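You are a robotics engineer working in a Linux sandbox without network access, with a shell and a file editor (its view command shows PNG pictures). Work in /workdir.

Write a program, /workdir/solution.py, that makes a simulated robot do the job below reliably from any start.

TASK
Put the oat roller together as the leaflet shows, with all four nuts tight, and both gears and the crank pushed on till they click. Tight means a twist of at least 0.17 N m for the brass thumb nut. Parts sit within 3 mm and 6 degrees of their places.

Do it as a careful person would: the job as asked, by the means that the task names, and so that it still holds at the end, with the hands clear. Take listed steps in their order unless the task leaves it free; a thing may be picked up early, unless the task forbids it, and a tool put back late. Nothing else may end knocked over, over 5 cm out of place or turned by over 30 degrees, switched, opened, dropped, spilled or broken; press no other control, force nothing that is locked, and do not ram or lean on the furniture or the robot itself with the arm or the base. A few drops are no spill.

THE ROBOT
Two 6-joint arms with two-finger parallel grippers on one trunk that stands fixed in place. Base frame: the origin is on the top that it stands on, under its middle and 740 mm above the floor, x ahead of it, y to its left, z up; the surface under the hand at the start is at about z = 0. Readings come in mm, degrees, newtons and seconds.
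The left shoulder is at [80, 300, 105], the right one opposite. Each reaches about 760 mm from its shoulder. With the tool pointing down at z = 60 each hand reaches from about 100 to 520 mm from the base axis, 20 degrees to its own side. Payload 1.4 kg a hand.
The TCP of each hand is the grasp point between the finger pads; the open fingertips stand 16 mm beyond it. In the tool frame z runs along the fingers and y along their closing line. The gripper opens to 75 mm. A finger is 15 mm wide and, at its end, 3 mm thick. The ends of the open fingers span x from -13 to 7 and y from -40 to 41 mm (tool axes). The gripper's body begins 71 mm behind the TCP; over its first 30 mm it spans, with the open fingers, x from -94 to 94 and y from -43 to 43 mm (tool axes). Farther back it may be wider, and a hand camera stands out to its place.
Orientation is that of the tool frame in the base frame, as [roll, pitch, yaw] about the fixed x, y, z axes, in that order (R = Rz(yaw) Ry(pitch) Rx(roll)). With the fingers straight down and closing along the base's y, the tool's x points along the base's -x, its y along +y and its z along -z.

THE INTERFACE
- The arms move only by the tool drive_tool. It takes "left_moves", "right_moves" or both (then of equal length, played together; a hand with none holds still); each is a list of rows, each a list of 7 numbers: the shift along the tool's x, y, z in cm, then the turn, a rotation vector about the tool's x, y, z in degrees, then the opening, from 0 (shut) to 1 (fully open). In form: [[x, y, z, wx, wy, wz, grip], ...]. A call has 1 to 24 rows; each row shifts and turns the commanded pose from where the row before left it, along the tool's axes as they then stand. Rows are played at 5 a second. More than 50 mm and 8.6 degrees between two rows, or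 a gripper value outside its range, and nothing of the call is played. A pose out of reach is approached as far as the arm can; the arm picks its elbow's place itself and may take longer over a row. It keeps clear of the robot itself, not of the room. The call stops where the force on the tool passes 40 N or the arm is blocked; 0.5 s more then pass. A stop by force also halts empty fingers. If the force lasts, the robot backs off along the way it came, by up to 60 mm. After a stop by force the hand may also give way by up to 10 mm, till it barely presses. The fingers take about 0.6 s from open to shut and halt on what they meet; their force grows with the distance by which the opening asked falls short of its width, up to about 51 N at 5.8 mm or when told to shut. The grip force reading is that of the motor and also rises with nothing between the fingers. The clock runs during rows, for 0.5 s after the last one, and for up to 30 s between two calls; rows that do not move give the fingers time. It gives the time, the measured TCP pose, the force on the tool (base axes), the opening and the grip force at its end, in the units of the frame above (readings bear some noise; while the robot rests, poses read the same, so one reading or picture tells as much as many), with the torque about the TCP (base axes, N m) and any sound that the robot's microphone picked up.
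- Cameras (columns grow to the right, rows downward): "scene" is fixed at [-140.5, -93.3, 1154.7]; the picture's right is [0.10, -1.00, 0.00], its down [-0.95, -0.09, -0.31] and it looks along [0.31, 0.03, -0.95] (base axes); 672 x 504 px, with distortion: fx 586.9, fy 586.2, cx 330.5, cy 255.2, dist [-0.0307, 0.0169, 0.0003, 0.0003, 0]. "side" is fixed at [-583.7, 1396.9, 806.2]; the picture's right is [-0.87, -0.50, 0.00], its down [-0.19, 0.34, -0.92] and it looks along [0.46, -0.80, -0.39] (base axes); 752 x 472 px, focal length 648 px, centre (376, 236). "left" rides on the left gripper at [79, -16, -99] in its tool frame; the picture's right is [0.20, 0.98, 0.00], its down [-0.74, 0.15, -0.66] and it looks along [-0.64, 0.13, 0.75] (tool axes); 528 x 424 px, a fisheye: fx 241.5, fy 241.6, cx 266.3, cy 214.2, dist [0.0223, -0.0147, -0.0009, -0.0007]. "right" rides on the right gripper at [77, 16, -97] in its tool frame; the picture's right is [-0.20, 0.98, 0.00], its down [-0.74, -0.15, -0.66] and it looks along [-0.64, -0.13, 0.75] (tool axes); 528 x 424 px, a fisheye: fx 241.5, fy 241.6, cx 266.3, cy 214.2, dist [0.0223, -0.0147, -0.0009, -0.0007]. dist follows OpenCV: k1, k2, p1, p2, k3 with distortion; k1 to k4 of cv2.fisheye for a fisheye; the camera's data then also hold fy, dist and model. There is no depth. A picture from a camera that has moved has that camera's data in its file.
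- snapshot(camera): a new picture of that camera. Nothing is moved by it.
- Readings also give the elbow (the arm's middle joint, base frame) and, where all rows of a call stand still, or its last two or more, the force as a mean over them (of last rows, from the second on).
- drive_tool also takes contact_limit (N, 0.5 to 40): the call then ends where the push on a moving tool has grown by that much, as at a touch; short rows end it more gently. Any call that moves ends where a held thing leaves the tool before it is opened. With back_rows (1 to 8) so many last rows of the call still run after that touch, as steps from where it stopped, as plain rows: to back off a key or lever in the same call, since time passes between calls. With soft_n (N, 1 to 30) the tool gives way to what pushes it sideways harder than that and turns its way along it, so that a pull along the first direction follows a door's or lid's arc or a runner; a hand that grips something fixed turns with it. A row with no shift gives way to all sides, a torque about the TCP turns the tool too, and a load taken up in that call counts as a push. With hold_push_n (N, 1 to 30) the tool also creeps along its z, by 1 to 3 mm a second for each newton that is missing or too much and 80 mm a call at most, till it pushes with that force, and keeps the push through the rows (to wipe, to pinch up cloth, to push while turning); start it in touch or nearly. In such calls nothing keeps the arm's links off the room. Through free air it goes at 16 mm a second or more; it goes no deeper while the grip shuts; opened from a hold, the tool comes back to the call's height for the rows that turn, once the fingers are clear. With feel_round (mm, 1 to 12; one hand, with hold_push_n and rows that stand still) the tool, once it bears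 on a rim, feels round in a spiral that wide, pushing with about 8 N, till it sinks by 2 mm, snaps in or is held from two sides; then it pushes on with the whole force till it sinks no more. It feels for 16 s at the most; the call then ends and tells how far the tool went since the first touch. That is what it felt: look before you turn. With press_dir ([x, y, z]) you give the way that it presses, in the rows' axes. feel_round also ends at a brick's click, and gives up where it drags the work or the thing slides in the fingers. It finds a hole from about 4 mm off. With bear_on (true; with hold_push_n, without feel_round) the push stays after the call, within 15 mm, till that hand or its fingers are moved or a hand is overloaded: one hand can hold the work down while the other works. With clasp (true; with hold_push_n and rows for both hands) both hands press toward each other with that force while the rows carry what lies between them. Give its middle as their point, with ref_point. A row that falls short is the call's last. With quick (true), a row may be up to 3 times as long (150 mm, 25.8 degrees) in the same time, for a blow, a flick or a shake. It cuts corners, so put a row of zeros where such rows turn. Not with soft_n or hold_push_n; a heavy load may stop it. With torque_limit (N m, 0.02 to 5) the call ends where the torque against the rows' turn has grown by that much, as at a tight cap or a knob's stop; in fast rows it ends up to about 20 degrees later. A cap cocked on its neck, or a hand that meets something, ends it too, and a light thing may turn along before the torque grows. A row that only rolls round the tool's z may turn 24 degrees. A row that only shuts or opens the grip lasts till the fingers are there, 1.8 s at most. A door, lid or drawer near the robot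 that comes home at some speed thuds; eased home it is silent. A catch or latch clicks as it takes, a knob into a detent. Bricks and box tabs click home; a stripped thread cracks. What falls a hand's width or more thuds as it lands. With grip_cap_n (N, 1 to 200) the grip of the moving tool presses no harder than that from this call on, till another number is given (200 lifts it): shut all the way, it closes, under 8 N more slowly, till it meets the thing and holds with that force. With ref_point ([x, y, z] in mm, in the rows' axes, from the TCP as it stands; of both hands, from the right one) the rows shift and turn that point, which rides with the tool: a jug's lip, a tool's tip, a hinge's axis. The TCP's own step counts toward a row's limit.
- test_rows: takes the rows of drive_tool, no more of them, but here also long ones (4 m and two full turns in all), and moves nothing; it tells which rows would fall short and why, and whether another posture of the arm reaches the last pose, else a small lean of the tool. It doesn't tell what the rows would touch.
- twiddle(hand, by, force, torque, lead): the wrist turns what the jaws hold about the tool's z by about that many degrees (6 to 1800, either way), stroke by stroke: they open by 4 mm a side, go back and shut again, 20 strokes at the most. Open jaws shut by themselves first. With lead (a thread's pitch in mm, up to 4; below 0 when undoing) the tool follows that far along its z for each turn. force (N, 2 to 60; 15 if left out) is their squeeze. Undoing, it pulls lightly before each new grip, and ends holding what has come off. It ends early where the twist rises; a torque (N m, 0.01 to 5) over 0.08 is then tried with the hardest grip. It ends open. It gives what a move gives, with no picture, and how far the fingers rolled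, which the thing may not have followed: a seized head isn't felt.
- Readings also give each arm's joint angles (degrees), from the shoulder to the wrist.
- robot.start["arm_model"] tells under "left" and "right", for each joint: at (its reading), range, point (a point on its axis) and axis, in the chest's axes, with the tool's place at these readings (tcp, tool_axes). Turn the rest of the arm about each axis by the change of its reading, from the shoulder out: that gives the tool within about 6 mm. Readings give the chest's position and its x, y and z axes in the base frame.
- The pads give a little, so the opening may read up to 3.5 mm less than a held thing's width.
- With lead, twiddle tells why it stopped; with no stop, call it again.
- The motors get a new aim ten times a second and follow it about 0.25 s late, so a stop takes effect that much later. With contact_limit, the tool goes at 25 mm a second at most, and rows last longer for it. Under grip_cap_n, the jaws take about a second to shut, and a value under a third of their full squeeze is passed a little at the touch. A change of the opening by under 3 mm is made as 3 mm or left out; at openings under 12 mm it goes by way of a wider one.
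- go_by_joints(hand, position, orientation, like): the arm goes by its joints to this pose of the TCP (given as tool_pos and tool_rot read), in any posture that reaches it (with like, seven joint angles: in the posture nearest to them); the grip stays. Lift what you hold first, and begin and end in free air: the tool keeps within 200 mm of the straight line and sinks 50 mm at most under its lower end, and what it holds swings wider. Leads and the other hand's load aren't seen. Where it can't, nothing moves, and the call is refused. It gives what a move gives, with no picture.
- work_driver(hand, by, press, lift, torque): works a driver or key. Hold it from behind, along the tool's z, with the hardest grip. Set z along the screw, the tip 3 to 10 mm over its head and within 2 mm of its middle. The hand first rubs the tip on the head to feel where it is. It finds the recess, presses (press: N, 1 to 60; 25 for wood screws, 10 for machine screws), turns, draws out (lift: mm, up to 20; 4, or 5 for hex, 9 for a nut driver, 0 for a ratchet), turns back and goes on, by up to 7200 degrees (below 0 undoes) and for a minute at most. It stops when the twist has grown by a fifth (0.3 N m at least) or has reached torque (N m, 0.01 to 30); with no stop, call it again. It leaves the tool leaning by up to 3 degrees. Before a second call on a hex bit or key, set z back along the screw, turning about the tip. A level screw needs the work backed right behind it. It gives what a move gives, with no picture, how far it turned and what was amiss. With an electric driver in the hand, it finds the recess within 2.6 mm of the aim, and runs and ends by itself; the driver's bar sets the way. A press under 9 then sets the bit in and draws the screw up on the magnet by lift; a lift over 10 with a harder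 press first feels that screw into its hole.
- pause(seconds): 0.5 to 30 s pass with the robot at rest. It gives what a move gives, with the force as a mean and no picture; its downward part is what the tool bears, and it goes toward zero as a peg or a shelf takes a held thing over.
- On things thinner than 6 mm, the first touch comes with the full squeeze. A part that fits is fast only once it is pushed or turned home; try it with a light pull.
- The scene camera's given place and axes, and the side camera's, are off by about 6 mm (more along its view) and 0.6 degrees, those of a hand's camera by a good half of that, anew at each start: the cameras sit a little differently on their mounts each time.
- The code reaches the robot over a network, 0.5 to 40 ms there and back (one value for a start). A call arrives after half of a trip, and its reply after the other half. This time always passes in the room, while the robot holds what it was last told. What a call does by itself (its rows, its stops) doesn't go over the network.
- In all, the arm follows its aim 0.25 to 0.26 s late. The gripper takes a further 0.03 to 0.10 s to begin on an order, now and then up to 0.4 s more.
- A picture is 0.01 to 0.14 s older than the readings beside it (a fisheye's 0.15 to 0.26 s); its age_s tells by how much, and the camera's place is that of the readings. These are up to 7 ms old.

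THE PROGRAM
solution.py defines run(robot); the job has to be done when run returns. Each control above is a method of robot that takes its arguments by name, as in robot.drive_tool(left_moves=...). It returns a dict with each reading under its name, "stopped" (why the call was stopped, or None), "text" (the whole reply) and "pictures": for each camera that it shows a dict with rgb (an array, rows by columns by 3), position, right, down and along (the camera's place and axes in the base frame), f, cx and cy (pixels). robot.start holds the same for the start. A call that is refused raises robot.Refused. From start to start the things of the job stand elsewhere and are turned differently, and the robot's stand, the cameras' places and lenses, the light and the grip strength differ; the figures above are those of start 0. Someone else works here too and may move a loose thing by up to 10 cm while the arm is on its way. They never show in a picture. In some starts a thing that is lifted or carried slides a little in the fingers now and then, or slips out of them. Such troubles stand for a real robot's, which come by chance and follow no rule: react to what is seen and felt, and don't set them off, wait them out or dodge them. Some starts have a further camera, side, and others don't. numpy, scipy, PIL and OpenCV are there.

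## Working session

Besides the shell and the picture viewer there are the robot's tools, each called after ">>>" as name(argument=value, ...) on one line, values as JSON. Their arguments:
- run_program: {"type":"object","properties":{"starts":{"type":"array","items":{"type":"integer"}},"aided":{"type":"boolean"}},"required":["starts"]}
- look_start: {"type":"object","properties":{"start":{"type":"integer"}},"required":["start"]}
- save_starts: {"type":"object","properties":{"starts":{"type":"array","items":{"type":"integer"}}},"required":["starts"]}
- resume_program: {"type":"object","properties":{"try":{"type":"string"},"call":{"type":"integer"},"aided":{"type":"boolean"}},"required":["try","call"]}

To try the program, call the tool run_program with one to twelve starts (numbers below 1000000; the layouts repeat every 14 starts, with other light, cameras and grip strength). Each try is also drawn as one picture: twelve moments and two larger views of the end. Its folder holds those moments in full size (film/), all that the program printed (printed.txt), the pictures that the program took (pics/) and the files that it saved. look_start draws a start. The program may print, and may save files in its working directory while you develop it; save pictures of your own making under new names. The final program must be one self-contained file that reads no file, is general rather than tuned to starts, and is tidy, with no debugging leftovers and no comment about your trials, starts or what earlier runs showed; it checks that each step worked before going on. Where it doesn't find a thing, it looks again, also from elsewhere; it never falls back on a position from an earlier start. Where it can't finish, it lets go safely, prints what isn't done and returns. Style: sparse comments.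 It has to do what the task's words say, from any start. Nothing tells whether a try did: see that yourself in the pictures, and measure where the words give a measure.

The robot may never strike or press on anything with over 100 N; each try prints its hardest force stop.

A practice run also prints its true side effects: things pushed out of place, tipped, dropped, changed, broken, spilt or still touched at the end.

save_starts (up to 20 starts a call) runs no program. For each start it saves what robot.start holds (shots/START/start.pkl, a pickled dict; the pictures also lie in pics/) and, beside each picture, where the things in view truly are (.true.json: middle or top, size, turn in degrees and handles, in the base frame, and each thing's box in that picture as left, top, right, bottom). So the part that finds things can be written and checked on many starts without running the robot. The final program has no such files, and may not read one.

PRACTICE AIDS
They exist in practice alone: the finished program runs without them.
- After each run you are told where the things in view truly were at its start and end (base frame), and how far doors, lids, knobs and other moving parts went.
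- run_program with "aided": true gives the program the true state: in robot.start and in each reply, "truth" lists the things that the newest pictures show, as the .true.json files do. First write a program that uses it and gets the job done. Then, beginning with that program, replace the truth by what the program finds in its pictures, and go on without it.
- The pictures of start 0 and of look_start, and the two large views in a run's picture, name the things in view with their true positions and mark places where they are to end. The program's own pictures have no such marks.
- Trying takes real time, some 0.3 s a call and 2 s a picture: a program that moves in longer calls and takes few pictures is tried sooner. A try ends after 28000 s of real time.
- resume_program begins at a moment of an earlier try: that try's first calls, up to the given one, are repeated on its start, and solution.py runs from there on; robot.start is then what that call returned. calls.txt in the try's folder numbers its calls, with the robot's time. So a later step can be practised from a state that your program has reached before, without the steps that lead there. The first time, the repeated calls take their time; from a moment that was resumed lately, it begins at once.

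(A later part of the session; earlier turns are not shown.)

```bash
cd /workdir; cat src/e_world.py
```

```text
# ---------------------------------------------------------------- what is known: one Kalman filter for arms, cameras and things

def spread(turn_deg, shift_mm):
    return np.r_[np.radians(np.broadcast_to(turn_deg, 3)), np.broadcast_to(shift_mm, 3)].astype(float)


class Thing:
    """A rigid thing; rel is its pose on its parent (a hand, another thing, or the table if None)."""

    def __init__(self, world, kind):
        self.kind, self.shape = kind, shape_of(kind)
        self.at = world.add(np.ones(6))
        self.rel, self.parent = np.eye(4), None
        self.lost, self.match, self.sure = True, None, 1.0
        self.stood, self.seat, self.done = None, None, False

    @property
    def pose(self):
        return self.rel if self.parent is None else self.parent.pose @ self.rel

    @property
    def middle(self):
        return apply(self.pose, self.shape.middle)

    def jacobian(self, size):
        J = np.zeros((6, size)) if self.parent is None else adjoint(inv(self.rel)) @ self.parent.jacobian(size)
        J[:, self.at] += np.eye(6)
        return J

    def save(self):
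        return self.rel

    def correct(self, saved, dx):
        self.rel = nudge(saved, dx[self.at])


class Track:
    """The edges of one shape that a picture should show."""

    def __init__(self, view, shape, Z, blockers, thing=None):
        self.view, self.thing, self.shape = view, thing, shape
        eye = inv(Z)[:3, 3]
        P = self.shape.edges(eye)
        Pc = apply(Z, P)
        shown = np.flatnonzero(view.inside(Pc, view.lens.project(Pc)))
        for shape, B, swell in [(self.shape, Z, -0.25)] + blockers:
            if len(shown):
                I = inv(B)
                shown = shown[~shape.hides(I[:3, 3], apply(I, Pc[shown]), swell)]
        self.shown = shown
        self.slop = np.zeros(6)
        if len(shown):
            self.lay(Z)

    def lay(self, Z):
        self.Z = Z
        self.P = self.shape.edges(inv(Z)[:3, 3])[self.shown]
        self.uv, self.n, g, length = self.view.trace(apply(Z, self.P), self.shape.along[self.shown] @ Z[:3, :3].T)
        g = g @ Z[:3, :3]
        self.J = np.c_[np.cross(self.P, g), g]
        self.share = np.minimum(length * self.shape.step / 3, 1)

    def measure(self, Z, reach):
        self.lay(Z)
        self.offset, self.strength = self.view.peaks(self.uv, self.n, reach)

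    def normal_equations(self, change, blur):
        offset, w = associate(self.offset, self.strength, self.J @ change, blur)
        self.hit = w * (np.abs(offset - self.J @ change) < 1.0)
        w = w * self.share / (0.3 + 0.4 * blur * blur)
        return self.J.T @ (self.J * w[:, None]), self.J.T @ (w * offset)

    @property
    def quality(self):
        return float(np.minimum(self.hit * 1.6, 1) @ self.share / self.share.sum())

    def slide(self, limit, rng):
        """A sample of the edge points: pixels, doubled normal angles, and how the pixels move with the pose."""
        i = rng.permutation(len(self.P))[:limit]
        J = np.stack([self.view.lens.project(apply(nudge(self.Z, e), self.P[i])) - self.uv[i] for e in np.eye(6) * 1e-3], -1)
        n = self.n[i]
        return self.uv[i], np.c_[n[:, 0] ** 2 - n[:, 1] ** 2, 2 * n[:, 0] * n[:, 1]] * self.share[i, None], J * 1e3


class FingerTrack(Track):
    """The outline of the dark fingers against whatever lies behind them."""

    def __init__(self, view, hand, Z):
        self.view, self.thing, self.shape = view, hand, finger_shape(round(hand.opening, 1))
        self.shown, self.slop = np.arange(len(self.shape.point)), np.zeros(6)
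        self.lay(Z)
        eye, d = inv(Z)[:3, 3], unit(self.J[:, 3:])
        a, b = (self.shape.hides(eye, eye + (self.P + k * d - eye) * 3, 0) for k in (0.7, -0.7))
        self.shown = np.flatnonzero((a != b) & (self.uv[:, 1] < 270))
        self.outward = np.where(a, -1, 1)[self.shown, None, None]
        self.lay(Z)

    def measure(self, Z, reach):
        super().measure(Z, reach)
        n, grey = self.n[:, None], self.view.soft.mean(2)
        inner, outer = (lookup(grey, self.uv[:, None] + self.offset[..., None] * n + k * self.outward * n) for k in (-2, 2))
        self.strength = self.strength * (outer > 1.3 * inner)


def root(S):
    values, vectors = np.linalg.eigh(S)
    return vectors * np.sqrt(np.maximum(values, 0))


def search(parts, rng, count=3000, starts=5):
    """Of unit-normal draws g, the one that best lays edge pixels uv + J g on the edges seen: (score, g)."""
    def score(G, blur):
        total = sum(np.einsum('mni,ni->m', lookup(view.field(blur), uv + (G @ J.reshape(-1, size).T).reshape(len(G), -1, 2)), angle)
                    for view, uv, angle, J in parts)
        return total / weight - 0.003 * np.sum(G * G, 1)

    J = np.concatenate([p[3] for p in parts])
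    size, weight = J.shape[2], sum(np.abs(p[2]).sum() for p in parts)
    metric = np.einsum('nij,nik->jk', J, J) / len(J)
    G = rng.normal(size=(count, size)) * 1.3
    G = G[np.argsort(-score(G, 2.5))[:200]]
    found = []
    while len(G) and len(found) < starts:
        g = G[0]
        G = G[np.einsum('mj,jk,mk->m', G - g, metric, G - g) > 9]
        for pixels, blur in ((2.0, 2.5), (1.2, 1.2), (0.8, 1.2), (0.5, 1.2)):
            tries = g + rng.normal(size=(25 * size, size)) @ root(inv(metric / pixels ** 2 + 4 * np.eye(size))).T
            tries[0] = g
            scores = score(tries, blur)
            g = tries[scores.argmax()]
        found.append((scores.max(), g))
    return max(found, key=lambda f: f[0])


class World:
    MODEL_ERROR = spread(0.12, 0.15)

    def __init__(self):
        self.P = np.zeros((0, 0))
        self.hands, self.eyes = [], []
        self.things = [Thing(self, kind) for kind, count in COUNT.items() for _ in range(count)]
        self.rng = np.random.default_rng(1)

    def add(self, sd):
        start = len(self.P)
        self.P = block_diag(self.P, np.diag(np.square(sd)))
        return slice(start, len(self.P))

    def of(self, *kinds):
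        return [t for t in self.things if t.kind in kinds]

    @property
    def known(self):
        return [t for t in self.things if not t.lost]

    def put(self, thing, rel, parent, sd, axes=None):
        """Sets a thing's pose anew; sd is along the axes of the pose `axes` (given in the thing's frame)."""
        thing.rel, thing.parent, thing.lost = rel, parent, False
        self.P[thing.at, :] = self.P[:, thing.at] = 0
        self.loosen(thing, sd, axes)

    def loosen(self, thing, sd, axes=None):
        A = np.eye(6) if axes is None else adjoint(axes)
        self.P[thing.at, thing.at] += A @ np.diag(np.square(sd)) @ A.T

    def hand_over(self, thing, parent):
        """Lets a thing ride on another parent from now on."""
        J, T = thing.jacobian(len(self.P)), thing.pose
        thing.parent, thing.rel = parent, T if parent is None else inv(parent.pose) @ T
        if parent is not None:
            J = J - adjoint(inv(thing.rel)) @ parent.jacobian(len(self.P))
        self.P[thing.at, :] = J @ self.P
        self.P[:, thing.at] = self.P @ J.T

    def tie(self, thing, eye):
        """Takes in that a thing on the table was placed from one picture, and so shares that camera's error."""
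        A, ray = np.zeros((6, 6)), apply(inv(eye.camera), thing.middle)
        for k, error in enumerate(np.eye(6) * 1e-4):
            C = nudge(eye.camera, error)
            way = C[:3, :3] @ ray
            spot = C[:3, 3] + way * (thing.middle[2] - C[2, 3]) / way[2]
            T = shift(*spot) @ rz(yaw_of(C @ inv(eye.camera))) @ shift(*-thing.middle) @ thing.pose
            A[:, k] = twist_of(inv(thing.pose) @ T) * 1e4
        self.P[thing.at, :] += A @ self.P[eye.at, :]
        self.P[:, thing.at] += self.P[:, eye.at] @ A.T

    def keep(self):
        return [(x, x.save()) for x in self.things + self.eyes]

    def pin(self, thing, rel, sd, axes=None):
        """Takes in that a thing must be at rel on its parent, to within sd."""
        A = np.eye(6) if axes is None else adjoint(axes)
        S = self.P[thing.at, thing.at] + A @ np.diag(np.square(sd)) @ A.T
        gain = self.P[:, thing.at] @ inv(S)
        self.correct(self.keep(), gain @ twist_of(inv(thing.rel) @ rel))
        self.P -= gain @ S @ gain.T

    def put_on_table(self, thing, T, mm, deg):
        deg = 0.01 if thing.kind in ROUND and abs(T[2, 2]) > 0.9 else deg
        self.put(thing, T, None, spread((0.05, 0.05, deg), (mm, mm, 0.08)), pose(T[:3, :3].T, thing.shape.middle))

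    def blockers(self, eye, skip):
        I = inv(eye.camera)
        out = [(t.shape, I @ t.pose, 0.6) for t in self.known if t is not skip]
        return out + [(hand_shape(round(h.opening)), I @ h.pose, 0.5 if h is eye else 12) for h in self.hands]

    def tracks(self, view, eye, things):
        I = inv(eye.camera)
        out = []
        for t in things:
            if not t.lost and t.kind != 'leaflet' and np.linalg.norm(apply(I, t.middle)) < eye.sight:
                track = Track(view, t.shape, I @ t.pose, self.blockers(eye, t), t)
                if len(track.shown) > 10 and track.share.sum() > 8:
                    out.append(track)
        return out

    def linearise(self, eye, tracks):
        size, I = len(self.P), inv(eye.camera)
        Jc = eye.camera_jacobian(size)
        Zs = [I @ t.thing.pose for t in tracks]
        return Zs, np.vstack([t.thing.jacobian(size) - adjoint(inv(Z)) @ Jc for t, Z in zip(tracks, Zs)])

    def solve(self, eye, tracks, state, schedule):
        """Iterated update; state holds the saved estimate and the correction so far."""
        saved, dx = state
        R = block_diag(*[adjoint(shift(*t.shape.middle)) @ np.diag(self.MODEL_ERROR ** 2)
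                         @ adjoint(shift(*t.shape.middle)).T for t in tracks])
        for reach, blur in schedule:
            Zs, A = self.linearise(eye, tracks)
            S = A @ self.P @ A.T + R
            for t, Z in zip(tracks, Zs):
                t.measure(nudge(Z, t.slop), reach)
            y = y0 = A @ dx + np.concatenate([t.slop for t in tracks])
            for _ in range(3):
                H, b = zip(*[t.normal_equations(d, blur) for t, d in zip(tracks, (y - y0).reshape(-1, 6))])
                H = block_diag(*H)
                gain = inv(np.eye(len(S)) + H @ S)
                u = gain @ (np.concatenate(b) + H @ y0)
                y = S @ u
            dx[:] = self.P @ A.T @ u
            for t, slop in zip(tracks, (R @ u).reshape(-1, 6)):
                t.slop = slop
            self.correct(saved, dx)
        B = self.P @ A.T
        return B @ gain @ H @ B.T

    def correct(self, saved, dx):
        for item, value in saved:
            item.correct(value, dx)

    def seek(self, view, eye, tracks, state, P):
        """A coarse search over what the covariance P leaves open; True if that was more than a pixel or two."""
        A = self.linearise(eye, tracks)[1]
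        parts = [t.slide(max(25, 300 // len(tracks)), self.rng) for t in tracks]
        L = root(P)
        J = np.concatenate([p[2] @ a for p, a in zip(parts, np.split(A @ L, len(tracks)))])
        _, sizes, ways = np.linalg.svd(J.reshape(-1, len(L)) / np.sqrt(len(J)), full_matrices=False)
        if sizes[0] < 1.3:
            return False
        ways = ways[:6].T
        _, g = search([(view, np.vstack([p[0] for p in parts]), np.vstack([p[1] for p in parts]), J @ ways)], self.rng)
        state[1][:] += L @ ways @ g
        self.correct(*state)
        return True

    def observe(self, eye, view, things=None, fingers=False):
        """Updates everything from one picture; each thing's match says how well it showed (None: not in view)."""
        things = self.things if things is None else things
        state = self.keep(), np.zeros(len(self.P))
        own = np.zeros(len(self.P), bool)
        for t in self.things:
            own[t.at] = True
        for t in things:
            t.match = None
        tracks = self.tracks(view, eye, things)
        fixed = [t for t in tracks if t.thing.parent is not eye]
        if fixed:
            P = self.P - self.P[:, own] @ np.linalg.solve(self.P[np.ix_(own, own)] + 1e-10 * np.eye(own.sum()), self.P[own])
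            if self.seek(view, eye, fixed, state, P if eye.settled else self.P):
                tracks = self.tracks(view, eye, things)
        sought = False
        for t in tracks:
            at, P = t.thing.at, np.zeros_like(self.P)
            P[at, at] = self.P[at, at]
            if eye.settled or t.thing.parent is eye:
                sought |= self.seek(view, eye, [t], state, P)
        if sought:
            tracks = self.tracks(view, eye, things)
        extra = [FingerTrack(view, eye, inv(eye.camera) @ eye.pose)] if fingers else []
        if not tracks + extra:
            return []
        wide = [(12, 6), (9, 4), (7, 3)] if not eye.settled else []
        self.solve(eye, tracks + extra, state, wide + [(5, 2), (4, 1.3), (3, 0.9)])
        for t in tracks:
            t.thing.match = t.quality
        good = [t for t in tracks if t.quality > 0.38] + [t for t in extra if t.quality > 0.5]
        if good:
            self.P -= self.solve(eye, good, state, [(3, 0.9), (3, 0.7)])
            self.P = (self.P + self.P.T) / 2
        else:
            self.correct(state[0], 0 * state[1])
        return tracks + extra

    def widen(self, eye, view, thing, spreads, axes):
        """Where a thing showed poorly, seeks it farther and farther off in the same picture."""
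        for sd in spreads:
            match, saved, P = thing.match, self.keep(), self.P.copy()
            if match is None or match > 0.62:
                break
            self.loosen(thing, sd, axes)
            self.observe(eye, view, [thing])
            if (thing.match or 0) < max(match + 0.06, 0.47):
                thing.match, self.P = match, P
                self.correct(saved, np.zeros(len(P)))


class FixedEye:
    sight, q = 3000.0, None

    def __init__(self, world, pic):
        self.camera, self.settled = camera_pose(pic), False
        self.at = world.add(spread(0.6, (5, 5, 12)))
        world.eyes.append(self)

    def camera_at(self, q):
        return self.camera

    def camera_jacobian(self, size):
        J = np.zeros((6, size))
        J[:, self.at] = np.eye(6)
        return J

    def save(self):
        return self.camera

    def correct(self, saved, dx):
        self.camera = nudge(saved, dx[self.at])


class ArmModel:
    """Where an arm truly is for given readings: the errors of its mount, its joints and its camera."""
    CAMERA, STAND, ZERO, SAG, GAIN, PLAY = (slice(6 * i, 6 * i + 6) for i in range(6))
    PLAY_SD = np.array([0.05, 0.05, 0.05, 0.1, 0.1, 0.1])
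    MID = np.array([0, 10, 100, 60, 90, 0])
    MASSES = ((1, (0, 0, 132), 12), (2, (-50, 0, 120), 10), (3, (-40, 0, 50), 4.5), (4, (0, 0, 30), 4), (5, (14, 0, 71), 6))

    def __init__(self, world, side):
        self.world, self.side, self.chain = world, side, Chain(side)
        self.mount = camera_mount(self.chain.sign)
        self.error = np.zeros(36)
        self.at = world.add(np.r_[spread(0.3, (2, 2, 5)), spread((0.8, 0.8, 0.01), (8, 8, 4)), 1, 1, 1, 3, 3, 3,
                                  0, 0.08, 0.08, 0.5, 0.7, 0.7, np.full(6, 0.3), self.PLAY_SD])
        self.q = self.seen_at = self.MID
        self.opening, self.load, self.looks = 75.0, 0.0, 0
        world.hands.append(self)
        world.eyes.append(self)

    @property
    def settled(self):
        return self.looks > 1

    def torques(self, q):
        F = self.chain.frames(q)
        masses = [(k, apply(F[k], p), w) for k, p, w in self.MASSES + ((5, TCP_FROM_WRIST, self.load),)]
        out = []
        for j, a in enumerate(self.chain.axes(F)):
            m = sum(w * (p - F[j][..., :3, 3]) for k, p, w in masses if k >= j) / 1000
            out.append(m[..., 0] * a[..., 1] - m[..., 1] * a[..., 0])
        return np.stack(out, -1)

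    def stand(self, e):
        foot = shift(*self.chain.foot[:2])
        return nudge(foot, e[self.STAND]) @ inv(foot)

    def joint_error(self, q, e, torques):
        return e[self.ZERO] + e[self.SAG] * torques + e[self.GAIN] * (q - self.MID) / 100 + e[self.PLAY]

    def links(self, q):
        F = self.chain.frames(q + self.joint_error(q, self.error, self.torques(q)))
        return [self.stand(self.error) @ f for f in F]

    def tool_at(self, q):
        return self.links(q)[-1] @ shift(*TCP_FROM_WRIST)

    def joints_for(self, T, exact=True):
        """The readings at which the tool is truly at T, and their least margin to a limit."""
        true, margin = self.chain.inverse(inv(self.stand(self.error)) @ T)
        q = true - self.joint_error(true, self.error, 0)
        q = true - self.joint_error(q, self.error, self.torques(q) if exact else np.array([0, 6, 5, 0.3, 0, 0]))
        inner = np.minimum(q - Q_LOW, Q_HIGH - q).min(-1)
        return q, np.where(true[..., 2] < STRAIGHT + 0.01, margin, np.minimum(inner, np.minimum(q[..., 2], true[..., 2]) - STRAIGHT - 8))

    @property
    def pose(self):
        key = self.q.tobytes() + self.error.tobytes() + bytes([int(10 * self.load)])
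        if self.__dict__.get('key') != key:
            self.key, self.tool, self.slopes = key, self.tool_at(self.q), None
        return self.tool

    @property
    def camera(self):
        return self.pose @ nudge(self.mount, self.error[self.CAMERA])

    def camera_at(self, q):
        return self.tool_at(q) @ nudge(self.mount, self.error[self.CAMERA])

    @property
    def sight(self):
        return max(520.0, 1.7 * self.camera[2, 3])

    def jacobian(self, size):
        I = inv(self.pose)
        if self.slopes is None:
            torques = self.torques(self.q)
            true, stand = self.q + self.joint_error(self.q, self.error, torques), self.stand(self.error)
            D = I @ stand @ self.chain.forward(true + 1e-3 * np.eye(6))
            J = np.stack([D[:, 2, 1], D[:, 0, 2], D[:, 1, 0], *D[:, :3, 3].T]) * 1e3
            foot = adjoint(I @ stand @ shift(*self.chain.foot[:2]))
            self.slopes = np.hstack([np.zeros((6, 6)), foot, J, J * torques, J * (self.q - self.MID) / 100, J])
        out = np.zeros((6, size))
        out[:, self.at] = self.slopes
        return out

    def camera_jacobian(self, size):
        J = adjoint(inv(self.camera) @ self.pose) @ self.jacobian(size)
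        J[:, self.at.start:self.at.start + 6] += np.eye(6)
        return J

    def forget_play(self, keep):
        at, P = slice(self.at.stop - 6, self.at.stop), self.world.P
        self.error[self.PLAY] *= keep
        P[at, :] *= keep
        P[:, at] *= keep
        P[at, at] += np.diag(self.PLAY_SD ** 2 * (1 - keep * keep))

    def save(self):
        return self.error.copy()

    def correct(self, saved, dx):
        self.error = saved + dx[self.at]
```

```bash
cd /workdir; cat src/g_plan.py src/h_marm.py
```

```text
# ---------------------------------------------------------------- keeping clear

def beads(a, b, radius, count):
    return np.c_[np.linspace(a, b, count), np.full(count, radius)]


LINK_BALLS = ((1, beads((0, 0, 130), (0, 0, 225), 38, 3)), (2, beads((0, 0, 0), (-50, 0, 10), 52, 2)),
              (2, beads((-60, 0, 50), (-60, 0, 245), 38, 6)), (3, beads((0, 0, 0), (0, 0, 74), 42, 3)),
              (3, beads((-55, 0, 74), (-55, 0, 74), 42, 1)))
FIXED_BALLS = np.vstack([beads((0, 0, 5), (0, 0, 25), 48, 2), beads((0, 0, 65), (0, 0, 65), 38, 1),
                         beads((0, 0, 75), (-165, 0, 600), 28, 22), beads((-70, 0, 560), (-110, 0, 780), 80, 4)]
                        + [beads((60, y, 10), (75, y, 110), 52, 4) for y in (-300, 300)])
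FOOT_PLATES = np.array([(x, s * y, 4) for s in (-1, 1) for x in range(22, 103, 8) for y in range(200, 401, 8)], float)


def arm_balls(arm, q, hand=True):
    """Centres (..., n, 3) and radii (n) of the spheres round an arm and what it holds."""
    F = arm.links(q)
    sets = [(F[k], balls) for k, balls in LINK_BALLS]
    if hand:
        tool = F[5] @ shift(*TCP_FROM_WRIST)
        sets.append((tool, hand_shape(5 * int(np.ceil(arm.grip / 5)), arm.chain.sign).balls))
        sets += [(tool @ t.rel, t.shape.balls) for t in arm.world.things if t.parent is arm]
    return np.concatenate([apply(T, b[:, :3]) for T, b in sets], -2), np.concatenate([b[:, 3] for _, b in sets])


class Room:
    """Everything that one arm must keep clear of. `extra` holds (shape, pose) pairs that are not there yet."""

    def __init__(self, arm, skip=(), extra=(), alone=False, slack=0.0):
        self.arm, self.slack, world = arm, slack, arm.world
        solids = [(t.shape, t.pose) for t in world.things if t not in skip and not t.lost and t.parent is not arm]
        P = np.vstack([FOOT_PLATES] + [apply(T, shape.skin[0]) for shape, T in solids + list(extra)])
        self.points = P[P[:, 2] > 2]
        self.tree = cKDTree(self.points)
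        others = [] if alone else [np.column_stack(arm_balls(h, h.q)) for h in world.hands if h is not arm]
        self.balls = np.vstack([FIXED_BALLS] + [b + [0, 0, 0, 12] for b in others])
        self.walls = [inv(t.pose)[0] - [0, 0, 0, 230] for t in world.of('leaflet') if not t.lost]

    def ball_gaps(self, q, hand=True):
        C, r = arm_balls(self.arm, q, hand)
        d = np.minimum(self.tree.query(C, distance_upper_bound=75)[0], C[..., 2])
        for wall in self.walls:
            d = np.minimum(d, -(C @ wall[:3] + wall[3]))
        flat = C.reshape(-1, 3)
        near = self.balls[cKDTree(flat).query(self.balls[:, :3])[0] < self.balls[:, 3] + 75]
        if len(near):
            d = np.minimum(d, (cdist(flat, near[:, :3]) - near[:, 3]).min(1).reshape(d.shape))
        for k in range(4):
            d[..., 13:] = np.minimum(d[..., 13:], np.linalg.norm(C[..., 13:, :] - C[..., k, None, :], axis=-1) - r[k] - 8)
        return np.minimum(d - r, 20)

    def hand_gap(self, T, opening):
        """The least room (mm) round the hand at T; its body counts as nearer than its fingers."""
        shape, I = hand_shape(round(opening), self.arm.chain.sign), inv(T)
        extra = np.where(np.arange(len(shape.solids)) < 6, 0.0, 4.0)
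        corners = apply(T, shape.hull)
        gaps = [corners[:, 2].min() - 4 * (shape.hull[corners[:, 2].argmin(), 2] < -20), 12.0]
        P = apply(I, self.points[np.all((self.points > corners.min(0) - 14) & (self.points < corners.max(0) + 14), 1)])
        P = P[np.all((P > shape.hull.min(0) - 14) & (P < shape.hull.max(0) + 14), 1)]
        if len(P):
            gaps.append((shape.depth(P) - extra).min())
        own = np.column_stack(arm_balls(self.arm, self.arm.joints_for(T, False)[0], False))[:4]
        balls, covers = np.vstack([self.balls, own]), shape.balls
        gaps.append((cdist(apply(I, balls[:, :3]), covers[:, :3]) - balls[:, 3:] - covers[:, 3]).min())
        gaps += [-(corners @ wall[:3] + wall[3]).max() for wall in self.walls]
        return min(gaps)

    def crowding(self, poses, opening):
        """A cost for passing through these tool poses; infinite if something is in the way."""
        room, least = 12.0, 1 - self.slack
        for T in poses:
            room = min(room, self.hand_gap(T, opening))
            if room < least:
                return np.inf
        room = min(room, self.ball_gaps(self.arm.joints_for(poses, False)[0], False).min())
        return 4 / (max(room, 1) + 1) - 0.3 + max(1 - room, 0) if room >= least else np.inf

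    def best(self, paths, costs, opening, patience=60):
        """Of some paths (n, k, 4, 4) of the tool, the cheapest one that can be followed: (cost, index)."""
        costs = costs + strain(self.arm, paths, self.slack).max(1)
        found = (np.inf, None)
        for i in np.argsort(costs)[:patience]:
            if costs[i] >= found[0] - 0.1:
                break
            cost = costs[i] + self.crowding(paths[i], opening)
            if cost < found[0]:
                found = (cost, i)
        return found

    def raised(self, q, lift, pull):
        """The posture q with the wrist lifted and drawn toward a middle distance."""
        foot = self.arm.chain.foot
        w = self.arm.chain.frames(q)[3][:3, 3] - foot
        r = w[0] * np.cos(np.radians(q[0])) + w[1] * np.sin(np.radians(self.arm.chain.sign * q[0])) - 20
        w = np.array([r + pull * (210 - r), w[2] + lift])
        d, fore = np.clip(np.linalg.norm(w), 150, 505), np.hypot(*FORE)
        elbow = np.arccos((d * d - UPPER ** 2 - fore ** 2) / (2 * UPPER * fore))
        shoulder = np.degrees(np.arctan2(*w) - np.arctan2(fore * np.sin(elbow), UPPER + fore * np.cos(elbow)))
        elbow = np.degrees(elbow) + STRAIGHT
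        return np.clip([q[0], shoulder, elbow, q[1:4].sum() - shoulder - elbow, q[4], q[5]], Q_LOW + 4, Q_HIGH - 4)

    def route(self, a, b):
        """Joint waypoints from a to b that keep clear, or None."""
        ends = self.ball_gaps(np.array([a, b]))
        places = arm_balls(self.arm, np.array([a, b]))[0]

        def shortfall(Q, margin):
            C = arm_balls(self.arm, Q)[0]
            need = [gaps - 2 + 0.2 * np.maximum(np.linalg.norm(C - c, axis=-1) - 45, 0) for gaps, c in zip(ends, places)]
            return np.max(np.minimum(np.minimum(*need), margin) - self.ball_gaps(Q))

        def clear(p, q, margin):
            key = frozenset((p.tobytes(), q.tobytes())), margin
            if key not in tried:
                Q = np.linspace(p, q, int(span(p, q) / 14) + 2)
                tried[key] = all(shortfall(part, margin) <= 0 for part in (Q[2::5], Q) if len(part))
            return tried[key]

        def span(p, q):
            return np.abs(p - q) @ [6.5, 6, 5, 3.5, 2.5, 1.8]

        def length(way):
            return sum(map(span, way, way[1:]))

        def exits(q, margin):
            T = self.arm.chain.forward(q)
            asides = [T @ shift(z=-50)] + [moved(T, rz(a)[:3, :3] @ (45, 0, 15)) for a in range(0, 360, 45)]
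            steps = [[q, p] for p, room in zip(*self.arm.chain.inverse(np.array(asides))) if room > 2]
            found = []
            for way in [[q]] + steps:
                if len(found) < 10 and clear(q, way[-1], margin):
                    lifted = [self.raised(way[-1], lift, pull) for lift in (40, 90, 150, 230) for pull in (0, 0.35, 1)]
                    found += [way] + [way + [p] for p in lifted if clear(way[-1], p, margin)]
            return found

        tried, rng = {}, np.random.default_rng(0)
        for margin in (16, 6):
            if clear(a, b, margin):
                return np.array([a, b])
            ups = exits(a, margin), exits(b, margin)
            if not all(ups):
                continue
            ways = sorted((p + q[::-1] for p, q in product(*ups)), key=length)
            for way in ways[:60] + ways[60::3]:
                if all(clear(p, q, margin) for p, q in zip(way, way[1:])):
                    return np.array(way)
            for _ in range(150):
                p, q = (up[rng.integers(len(up))] for up in ups)
                between = p[-1] + rng.random(6) * (q[-1] - p[-1]) + rng.normal(size=6) * [8, 0, 0, 25, 25, 25]
                between = self.raised(between, rng.uniform(0, 150), rng.random())
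                if clear(p[-1], between, margin) and clear(q[-1], between, margin):
                    return np.array(p + [between] + q[::-1])
        return None


def strain(arm, poses, slack=0.0):
    """A cost for tool poses near the joints' limits; infinite beyond them."""
    margin = arm.joints_for(poses, False)[1]
    return np.where(margin > 3 - slack, 8 / np.maximum(margin, 2.5), np.inf)


# ---------------------------------------------------------------- ways to hold things

class Grip:
    def __init__(self, tool, centre, width, cost):
        self.tool, self.centre, self.width, self.cost = tool, np.array(centre, float), width, cost

    def opening(self, spare):
        return max(self.width + 2 * spare, 13)


def grips(centre, closing, width, leans, depth, cost=0.0, flips=(0, 180)):
    """Grips from above (along the thing's -z), the contact `depth` beyond the TCP."""
    anchor = pose(np.array([np.cross(closing, (0, 0, -1)), closing, (0, 0, -1)]).T, centre)
    return [Grip(anchor @ rz(flip) @ ry(lean) @ shift(z=-depth), centre, width, cost + (lean / 55) ** 2)
            for flip in flips for lean in leans]


@lru_cache(None)
def grips_of(kind):
    X, Y, leans = (1, 0, 0), (0, 1, 0), (-55, -47, -40, -30, -15, 0, 15, 30, 45)
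    out = []
    if kind == 'frame':
        for y, z in ((-38, 68), (-26, 66), (0, 71), (26, 66), (38, 68)):
            out += grips((0, y, z), X, 15.8, leans, 7.5, abs(y) / 30)
    elif kind == 'box':
        out = grips((0, -70.5, 22), X, 18.8, leans, 7) + grips((0, -74.5, 23), X, 18.8, leans, 9, 0.5)
    elif kind in ROLLERS:
        for x, (depth, cost) in product((-8, 0, 8), ((8, 0), (12.5, 0.6))):
            out += grips((x, 0, 0), Y, 31, leans, depth, cost + abs(x) / 30)
        out += grips((0, 0, 12), X, 60, (-15, 0, 15), 12, 0.8) + grips((0, 0, 13.5), X, 60, (-45, -38, -28, 28), 13.5, 1.0)
    elif kind == 'bar':
        for az in range(0, 180, 15):
            out += grips((0, 0, 16.5), rz(az)[:3, 0], 4.8, (-15, 0, 15), 11.8, 0, (0,))
            out += grips((0, 0, 18), rz(az)[:3, 0], 4.8, (-45, -38, -28, 28), 13, 0.2, (0,))
    elif kind == 'nut':
        out = grips((0, 0, 9.5), X, 23.5, leans[3:-1], 10, 0, (0,)) + grips((0, 0, 11), X, 23.5, leans, 13, 0.3, (0,))
    elif kind in ROUND:
        width = 35 if kind == 'white gear' else 27.5
        out = grips((0, 0, 7.5), X, width, leans[3:-1], 12, 0, (0,)) + grips((0, 0, 9), X, width, leans, 13.5, 0.3, (0,))
    elif kind == 'crank':
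        lying = [grips((14, -z, 0), X, 6, leans, 10, z / 50) for z in (24, 32)] + [grips((40, -55, 0), Y, 22, leans, 9, 1)]
        for g, side in product(sum(lying, []), (90, -90)):
            turned = rx(90) if side > 0 else rx(90) @ ry(180) @ shift(-2 * g.centre[0])
            out.append(Grip(turned @ g.tool, apply(turned, g.centre), g.width, g.cost))
    elif kind == 'hopper':
        for k in (-20, 0, 20):
            out += grips((k, 44.5, 71.5), Y, 3, leans, 11.5, abs(k) / 30) + grips((52.5, k, 71.5), X, 3, leans, 11.5, 0.2 + abs(k) / 30)
    elif kind == 'lid':
        for az in range(0, 180, 15):
            out += grips((0, 0, 24), rz(az)[:3, 0], 25, leans, 8, 0, (0,))
    elif kind == 'base':
        for at, az in product(STUDS, range(0, 360, 30)):
            out += grips((*at, 100), rz(az)[:3, 0], 5.8, (-60, -45, -30, -15, 0), 2, 0, (0,))
    own = shape_of(kind).skin[0]
    return [g for g in out if hand_shape(round(g.width + 1.6)).depth(apply(inv(g.tool), own)).min() > 0.1]


@lru_cache(None)
def symmetries(kind):
    if kind in ROLLERS:
        return rx(np.arange(0, 360, 10.0))
    return rz(np.arange(0, 360, 15.0 if kind in ROUND else 180.0 if kind in ('bar', 'hopper', 'lid') else 360.0))


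# ---------------------------------------------------------------- moving an arm

UP = np.array([0.0, 0.0, 1.0])
STIFFNESS = np.array([300, 440, 400, 11, 14.5, 11]) * np.pi / 180


class Trouble(Exception):
    """A step did not work; it may be tried again."""


class Arm(ArmModel):
    """`aim` is the commanded pose as far as it is known, `target` the readings it should lead to."""

    def __init__(self, robot, world, side):
        super().__init__(world, side)
        self.robot, self.clicked, self.hold = robot, False, None
        self.read(robot.start)
        self.target, self.aim, self.grip = self.q, self.chain.forward(self.q), self.opening
        self.push = None

    def read(self, reply):
        R = Rotation.from_euler('xyz', reply[self.side + '_tool_rot'], degrees=True).as_matrix()
        self.q = self.chain.inverse(pose(R, reply[self.side + '_tool_pos']))[0]
        self.opening, self.squeeze = reply[self.side + '_opening'], reply[self.side + '_finger_force']
        self.force = np.array(reply.get(self.side + '_mean force', reply[self.side + '_force']), float)
        self.torque = np.array(reply[self.side + '_wrist_torque'], float)
        self.stopped = reply.get('stopped')
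        self.clicked |= any(sound in line for line in reply.get('text', '').split('\n') if 'heard' in line for sound in ('snap', 'click'))
        self.note(reply)  #D

    @property
    def held(self):
        return next((t for t in self.world.things if t.parent is self), None)

    def give(self, q, push=None):
        """How far the soft joints must be aimed beyond q to carry the load and put a (point, force) on it."""
        loads = [push] if push else []
        if self.held and self.load:
            loads.append((apply(self.held.rel, self.held.shape.middle), self.load * UP))
        return sum((self.chain.effort(q, *load) for load in loads), np.zeros(np.shape(q))) / STIFFNESS

    def resync(self):
        self.target, self.push = self.q, None
        self.aim = self.chain.forward(self.q + self.give(self.q))

    def play(self, aims, grips, **options):
        rows, stride = [], 3 if options.get('quick') else 1
        for B, grip in zip(aims, grips):
            d, a = gap(self.aim, B)
            count, A = int(max(d / 48, a / 8.3) / stride) + 1, self.aim
            for k in range(count):
                C = blend(A, B, (k + 1) / count)
                step, self.aim = twist_of(inv(self.aim) @ C), C
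                rows.append([*map(float, step[3:] / 10), *map(float, np.degrees(step[:3])), min(grip, 75) / 75])
        self.grip = grips[-1]
        calls = -(-len(rows) // 24)
        for k in range(calls):
            part = rows[k * len(rows) // calls:(k + 1) * len(rows) // calls]
            reply = self.robot.drive_tool(**{self.side + '_moves': part}, **options)
            self.read(reply)
            if self.held and self.load and self.opening < max(self.hold.width - 6, 0.8):
                self.lose()
            if self.stopped or 'out of reach' in reply['text']:
                self.stopped = self.stopped or 'out of reach'
                self.resync()
                return False
        return True

    def lose(self):
        thing, self.load = self.held, 0.0
        self.world.put_on_table(thing, moved(thing.pose, -thing.middle[2] * UP), 30, 30)
        thing.lost = True
        self.resync()
        raise Trouble('the %s slipped out of the fingers' % thing.kind)

    def follow(self, way, pace=35, trust=0.5, push=None, grip=None, rest=2, **options):
        """Goes through joint waypoints; in free air, `trust` of the remaining error is learnt."""
        way = [self.target, *way]
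        Q = np.vstack([np.linspace(a, b, int(np.abs(a - b).max()) + 2) for a, b in zip(way, way[1:])])
        share = np.linspace(0, 1, len(Q))[:, None]
        Q = Q + share * self.give(Q, push) + (1 - share) * self.give(Q, self.push)
        T = self.chain.forward(Q)
        turns = np.degrees(np.linalg.norm(log_rot(np.swapaxes(T[:-1, :3, :3], 1, 2) @ T[1:, :3, :3]), axis=1))
        time = np.cumsum(np.r_[0, np.maximum(np.linalg.norm(np.diff(T[:, :3, 3], axis=0), axis=1) / pace,
                                             turns / (20 if options.get('quick') else min(7.5, pace / 2))) + 1e-9])
        count = int(time[-1] + 1 + 1.2 * (time[-1] > 1))
        speed = np.minimum(np.minimum(np.arange(count), np.arange(count)[::-1]) + 1, 2.0)
        at = np.cumsum(speed) / speed.sum() * time[-1]
        aims = self.chain.forward(np.stack([np.interp(at, time, joint) for joint in Q.T], -1))
        aims = [*aims, *[aims[-1]] * rest]
        self.target, self.push = way[-1], push
        if not self.play(aims, [self.grip if grip is None else grip] * len(aims), **options):
            return False
        self.aim = blend(self.aim, self.chain.forward(self.q + self.give(self.q, push)), trust)
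        return True

    def line(self, T, pace=12, **options):
        A = self.tool_at(self.target)
        count = int(max(gap(A, T)) / 5) + 1
        Q, margin = self.joints_for(np.array([blend(A, T, (k + 1) / count) for k in range(count)]))
        if margin.min() < -3:
            raise Trouble('a pose is out of reach')
        return self.follow(np.clip(Q, Q_LOW - 1, Q_HIGH + 1), pace, **options)

    def settle(self, T, point, free=UP, within=0.35):
        """Brings a point of the tool frame to where T has it; along `free` a larger error is let pass."""
        for _ in range(5):
            error = apply(self.pose, point) - apply(T, point)
            if np.linalg.norm(error - 0.65 * free * (error @ free)) < within and gap(self.pose, T)[1] < 0.5:
                break
            self.line(T, trust=0.6)
        log('settle', np.round(error, 2))  #D

    def travel(self, q, grip=None):
        self.grip = max(self.grip, grip or 0)
        way = Room(self).route(self.target, q)
        if way is None:
            raise Trouble('no clear way for the %s arm' % self.side)
        if not self.follow(way[1:], 32 if self.held else 42, grip=grip):
            raise Trouble('the %s arm was stopped on its way: %s' % (self.side, self.stopped))

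    def fingers(self, opening, **options):
        return self.play([self.aim] * 2, [opening] * 2, **options)

    def picture(self):
        self.forget_play(np.exp(-np.abs(self.q - self.seen_at).max() / 15))
        self.seen_at = self.q
        return self.robot.snapshot(camera=self.side)['pictures'][self.side]

    def look(self, view=None):
        self.view = view or View(self.picture())
        before = self.camera  #D
        for _ in range(1 if self.settled else 2):
            tracks = self.world.observe(self, self.view, None, self.held is None and self.opening > 12)
            self.looks += sum(t.quality > 0.5 for t in tracks) > 2
        self.drawn(tracks, before)  #D
```

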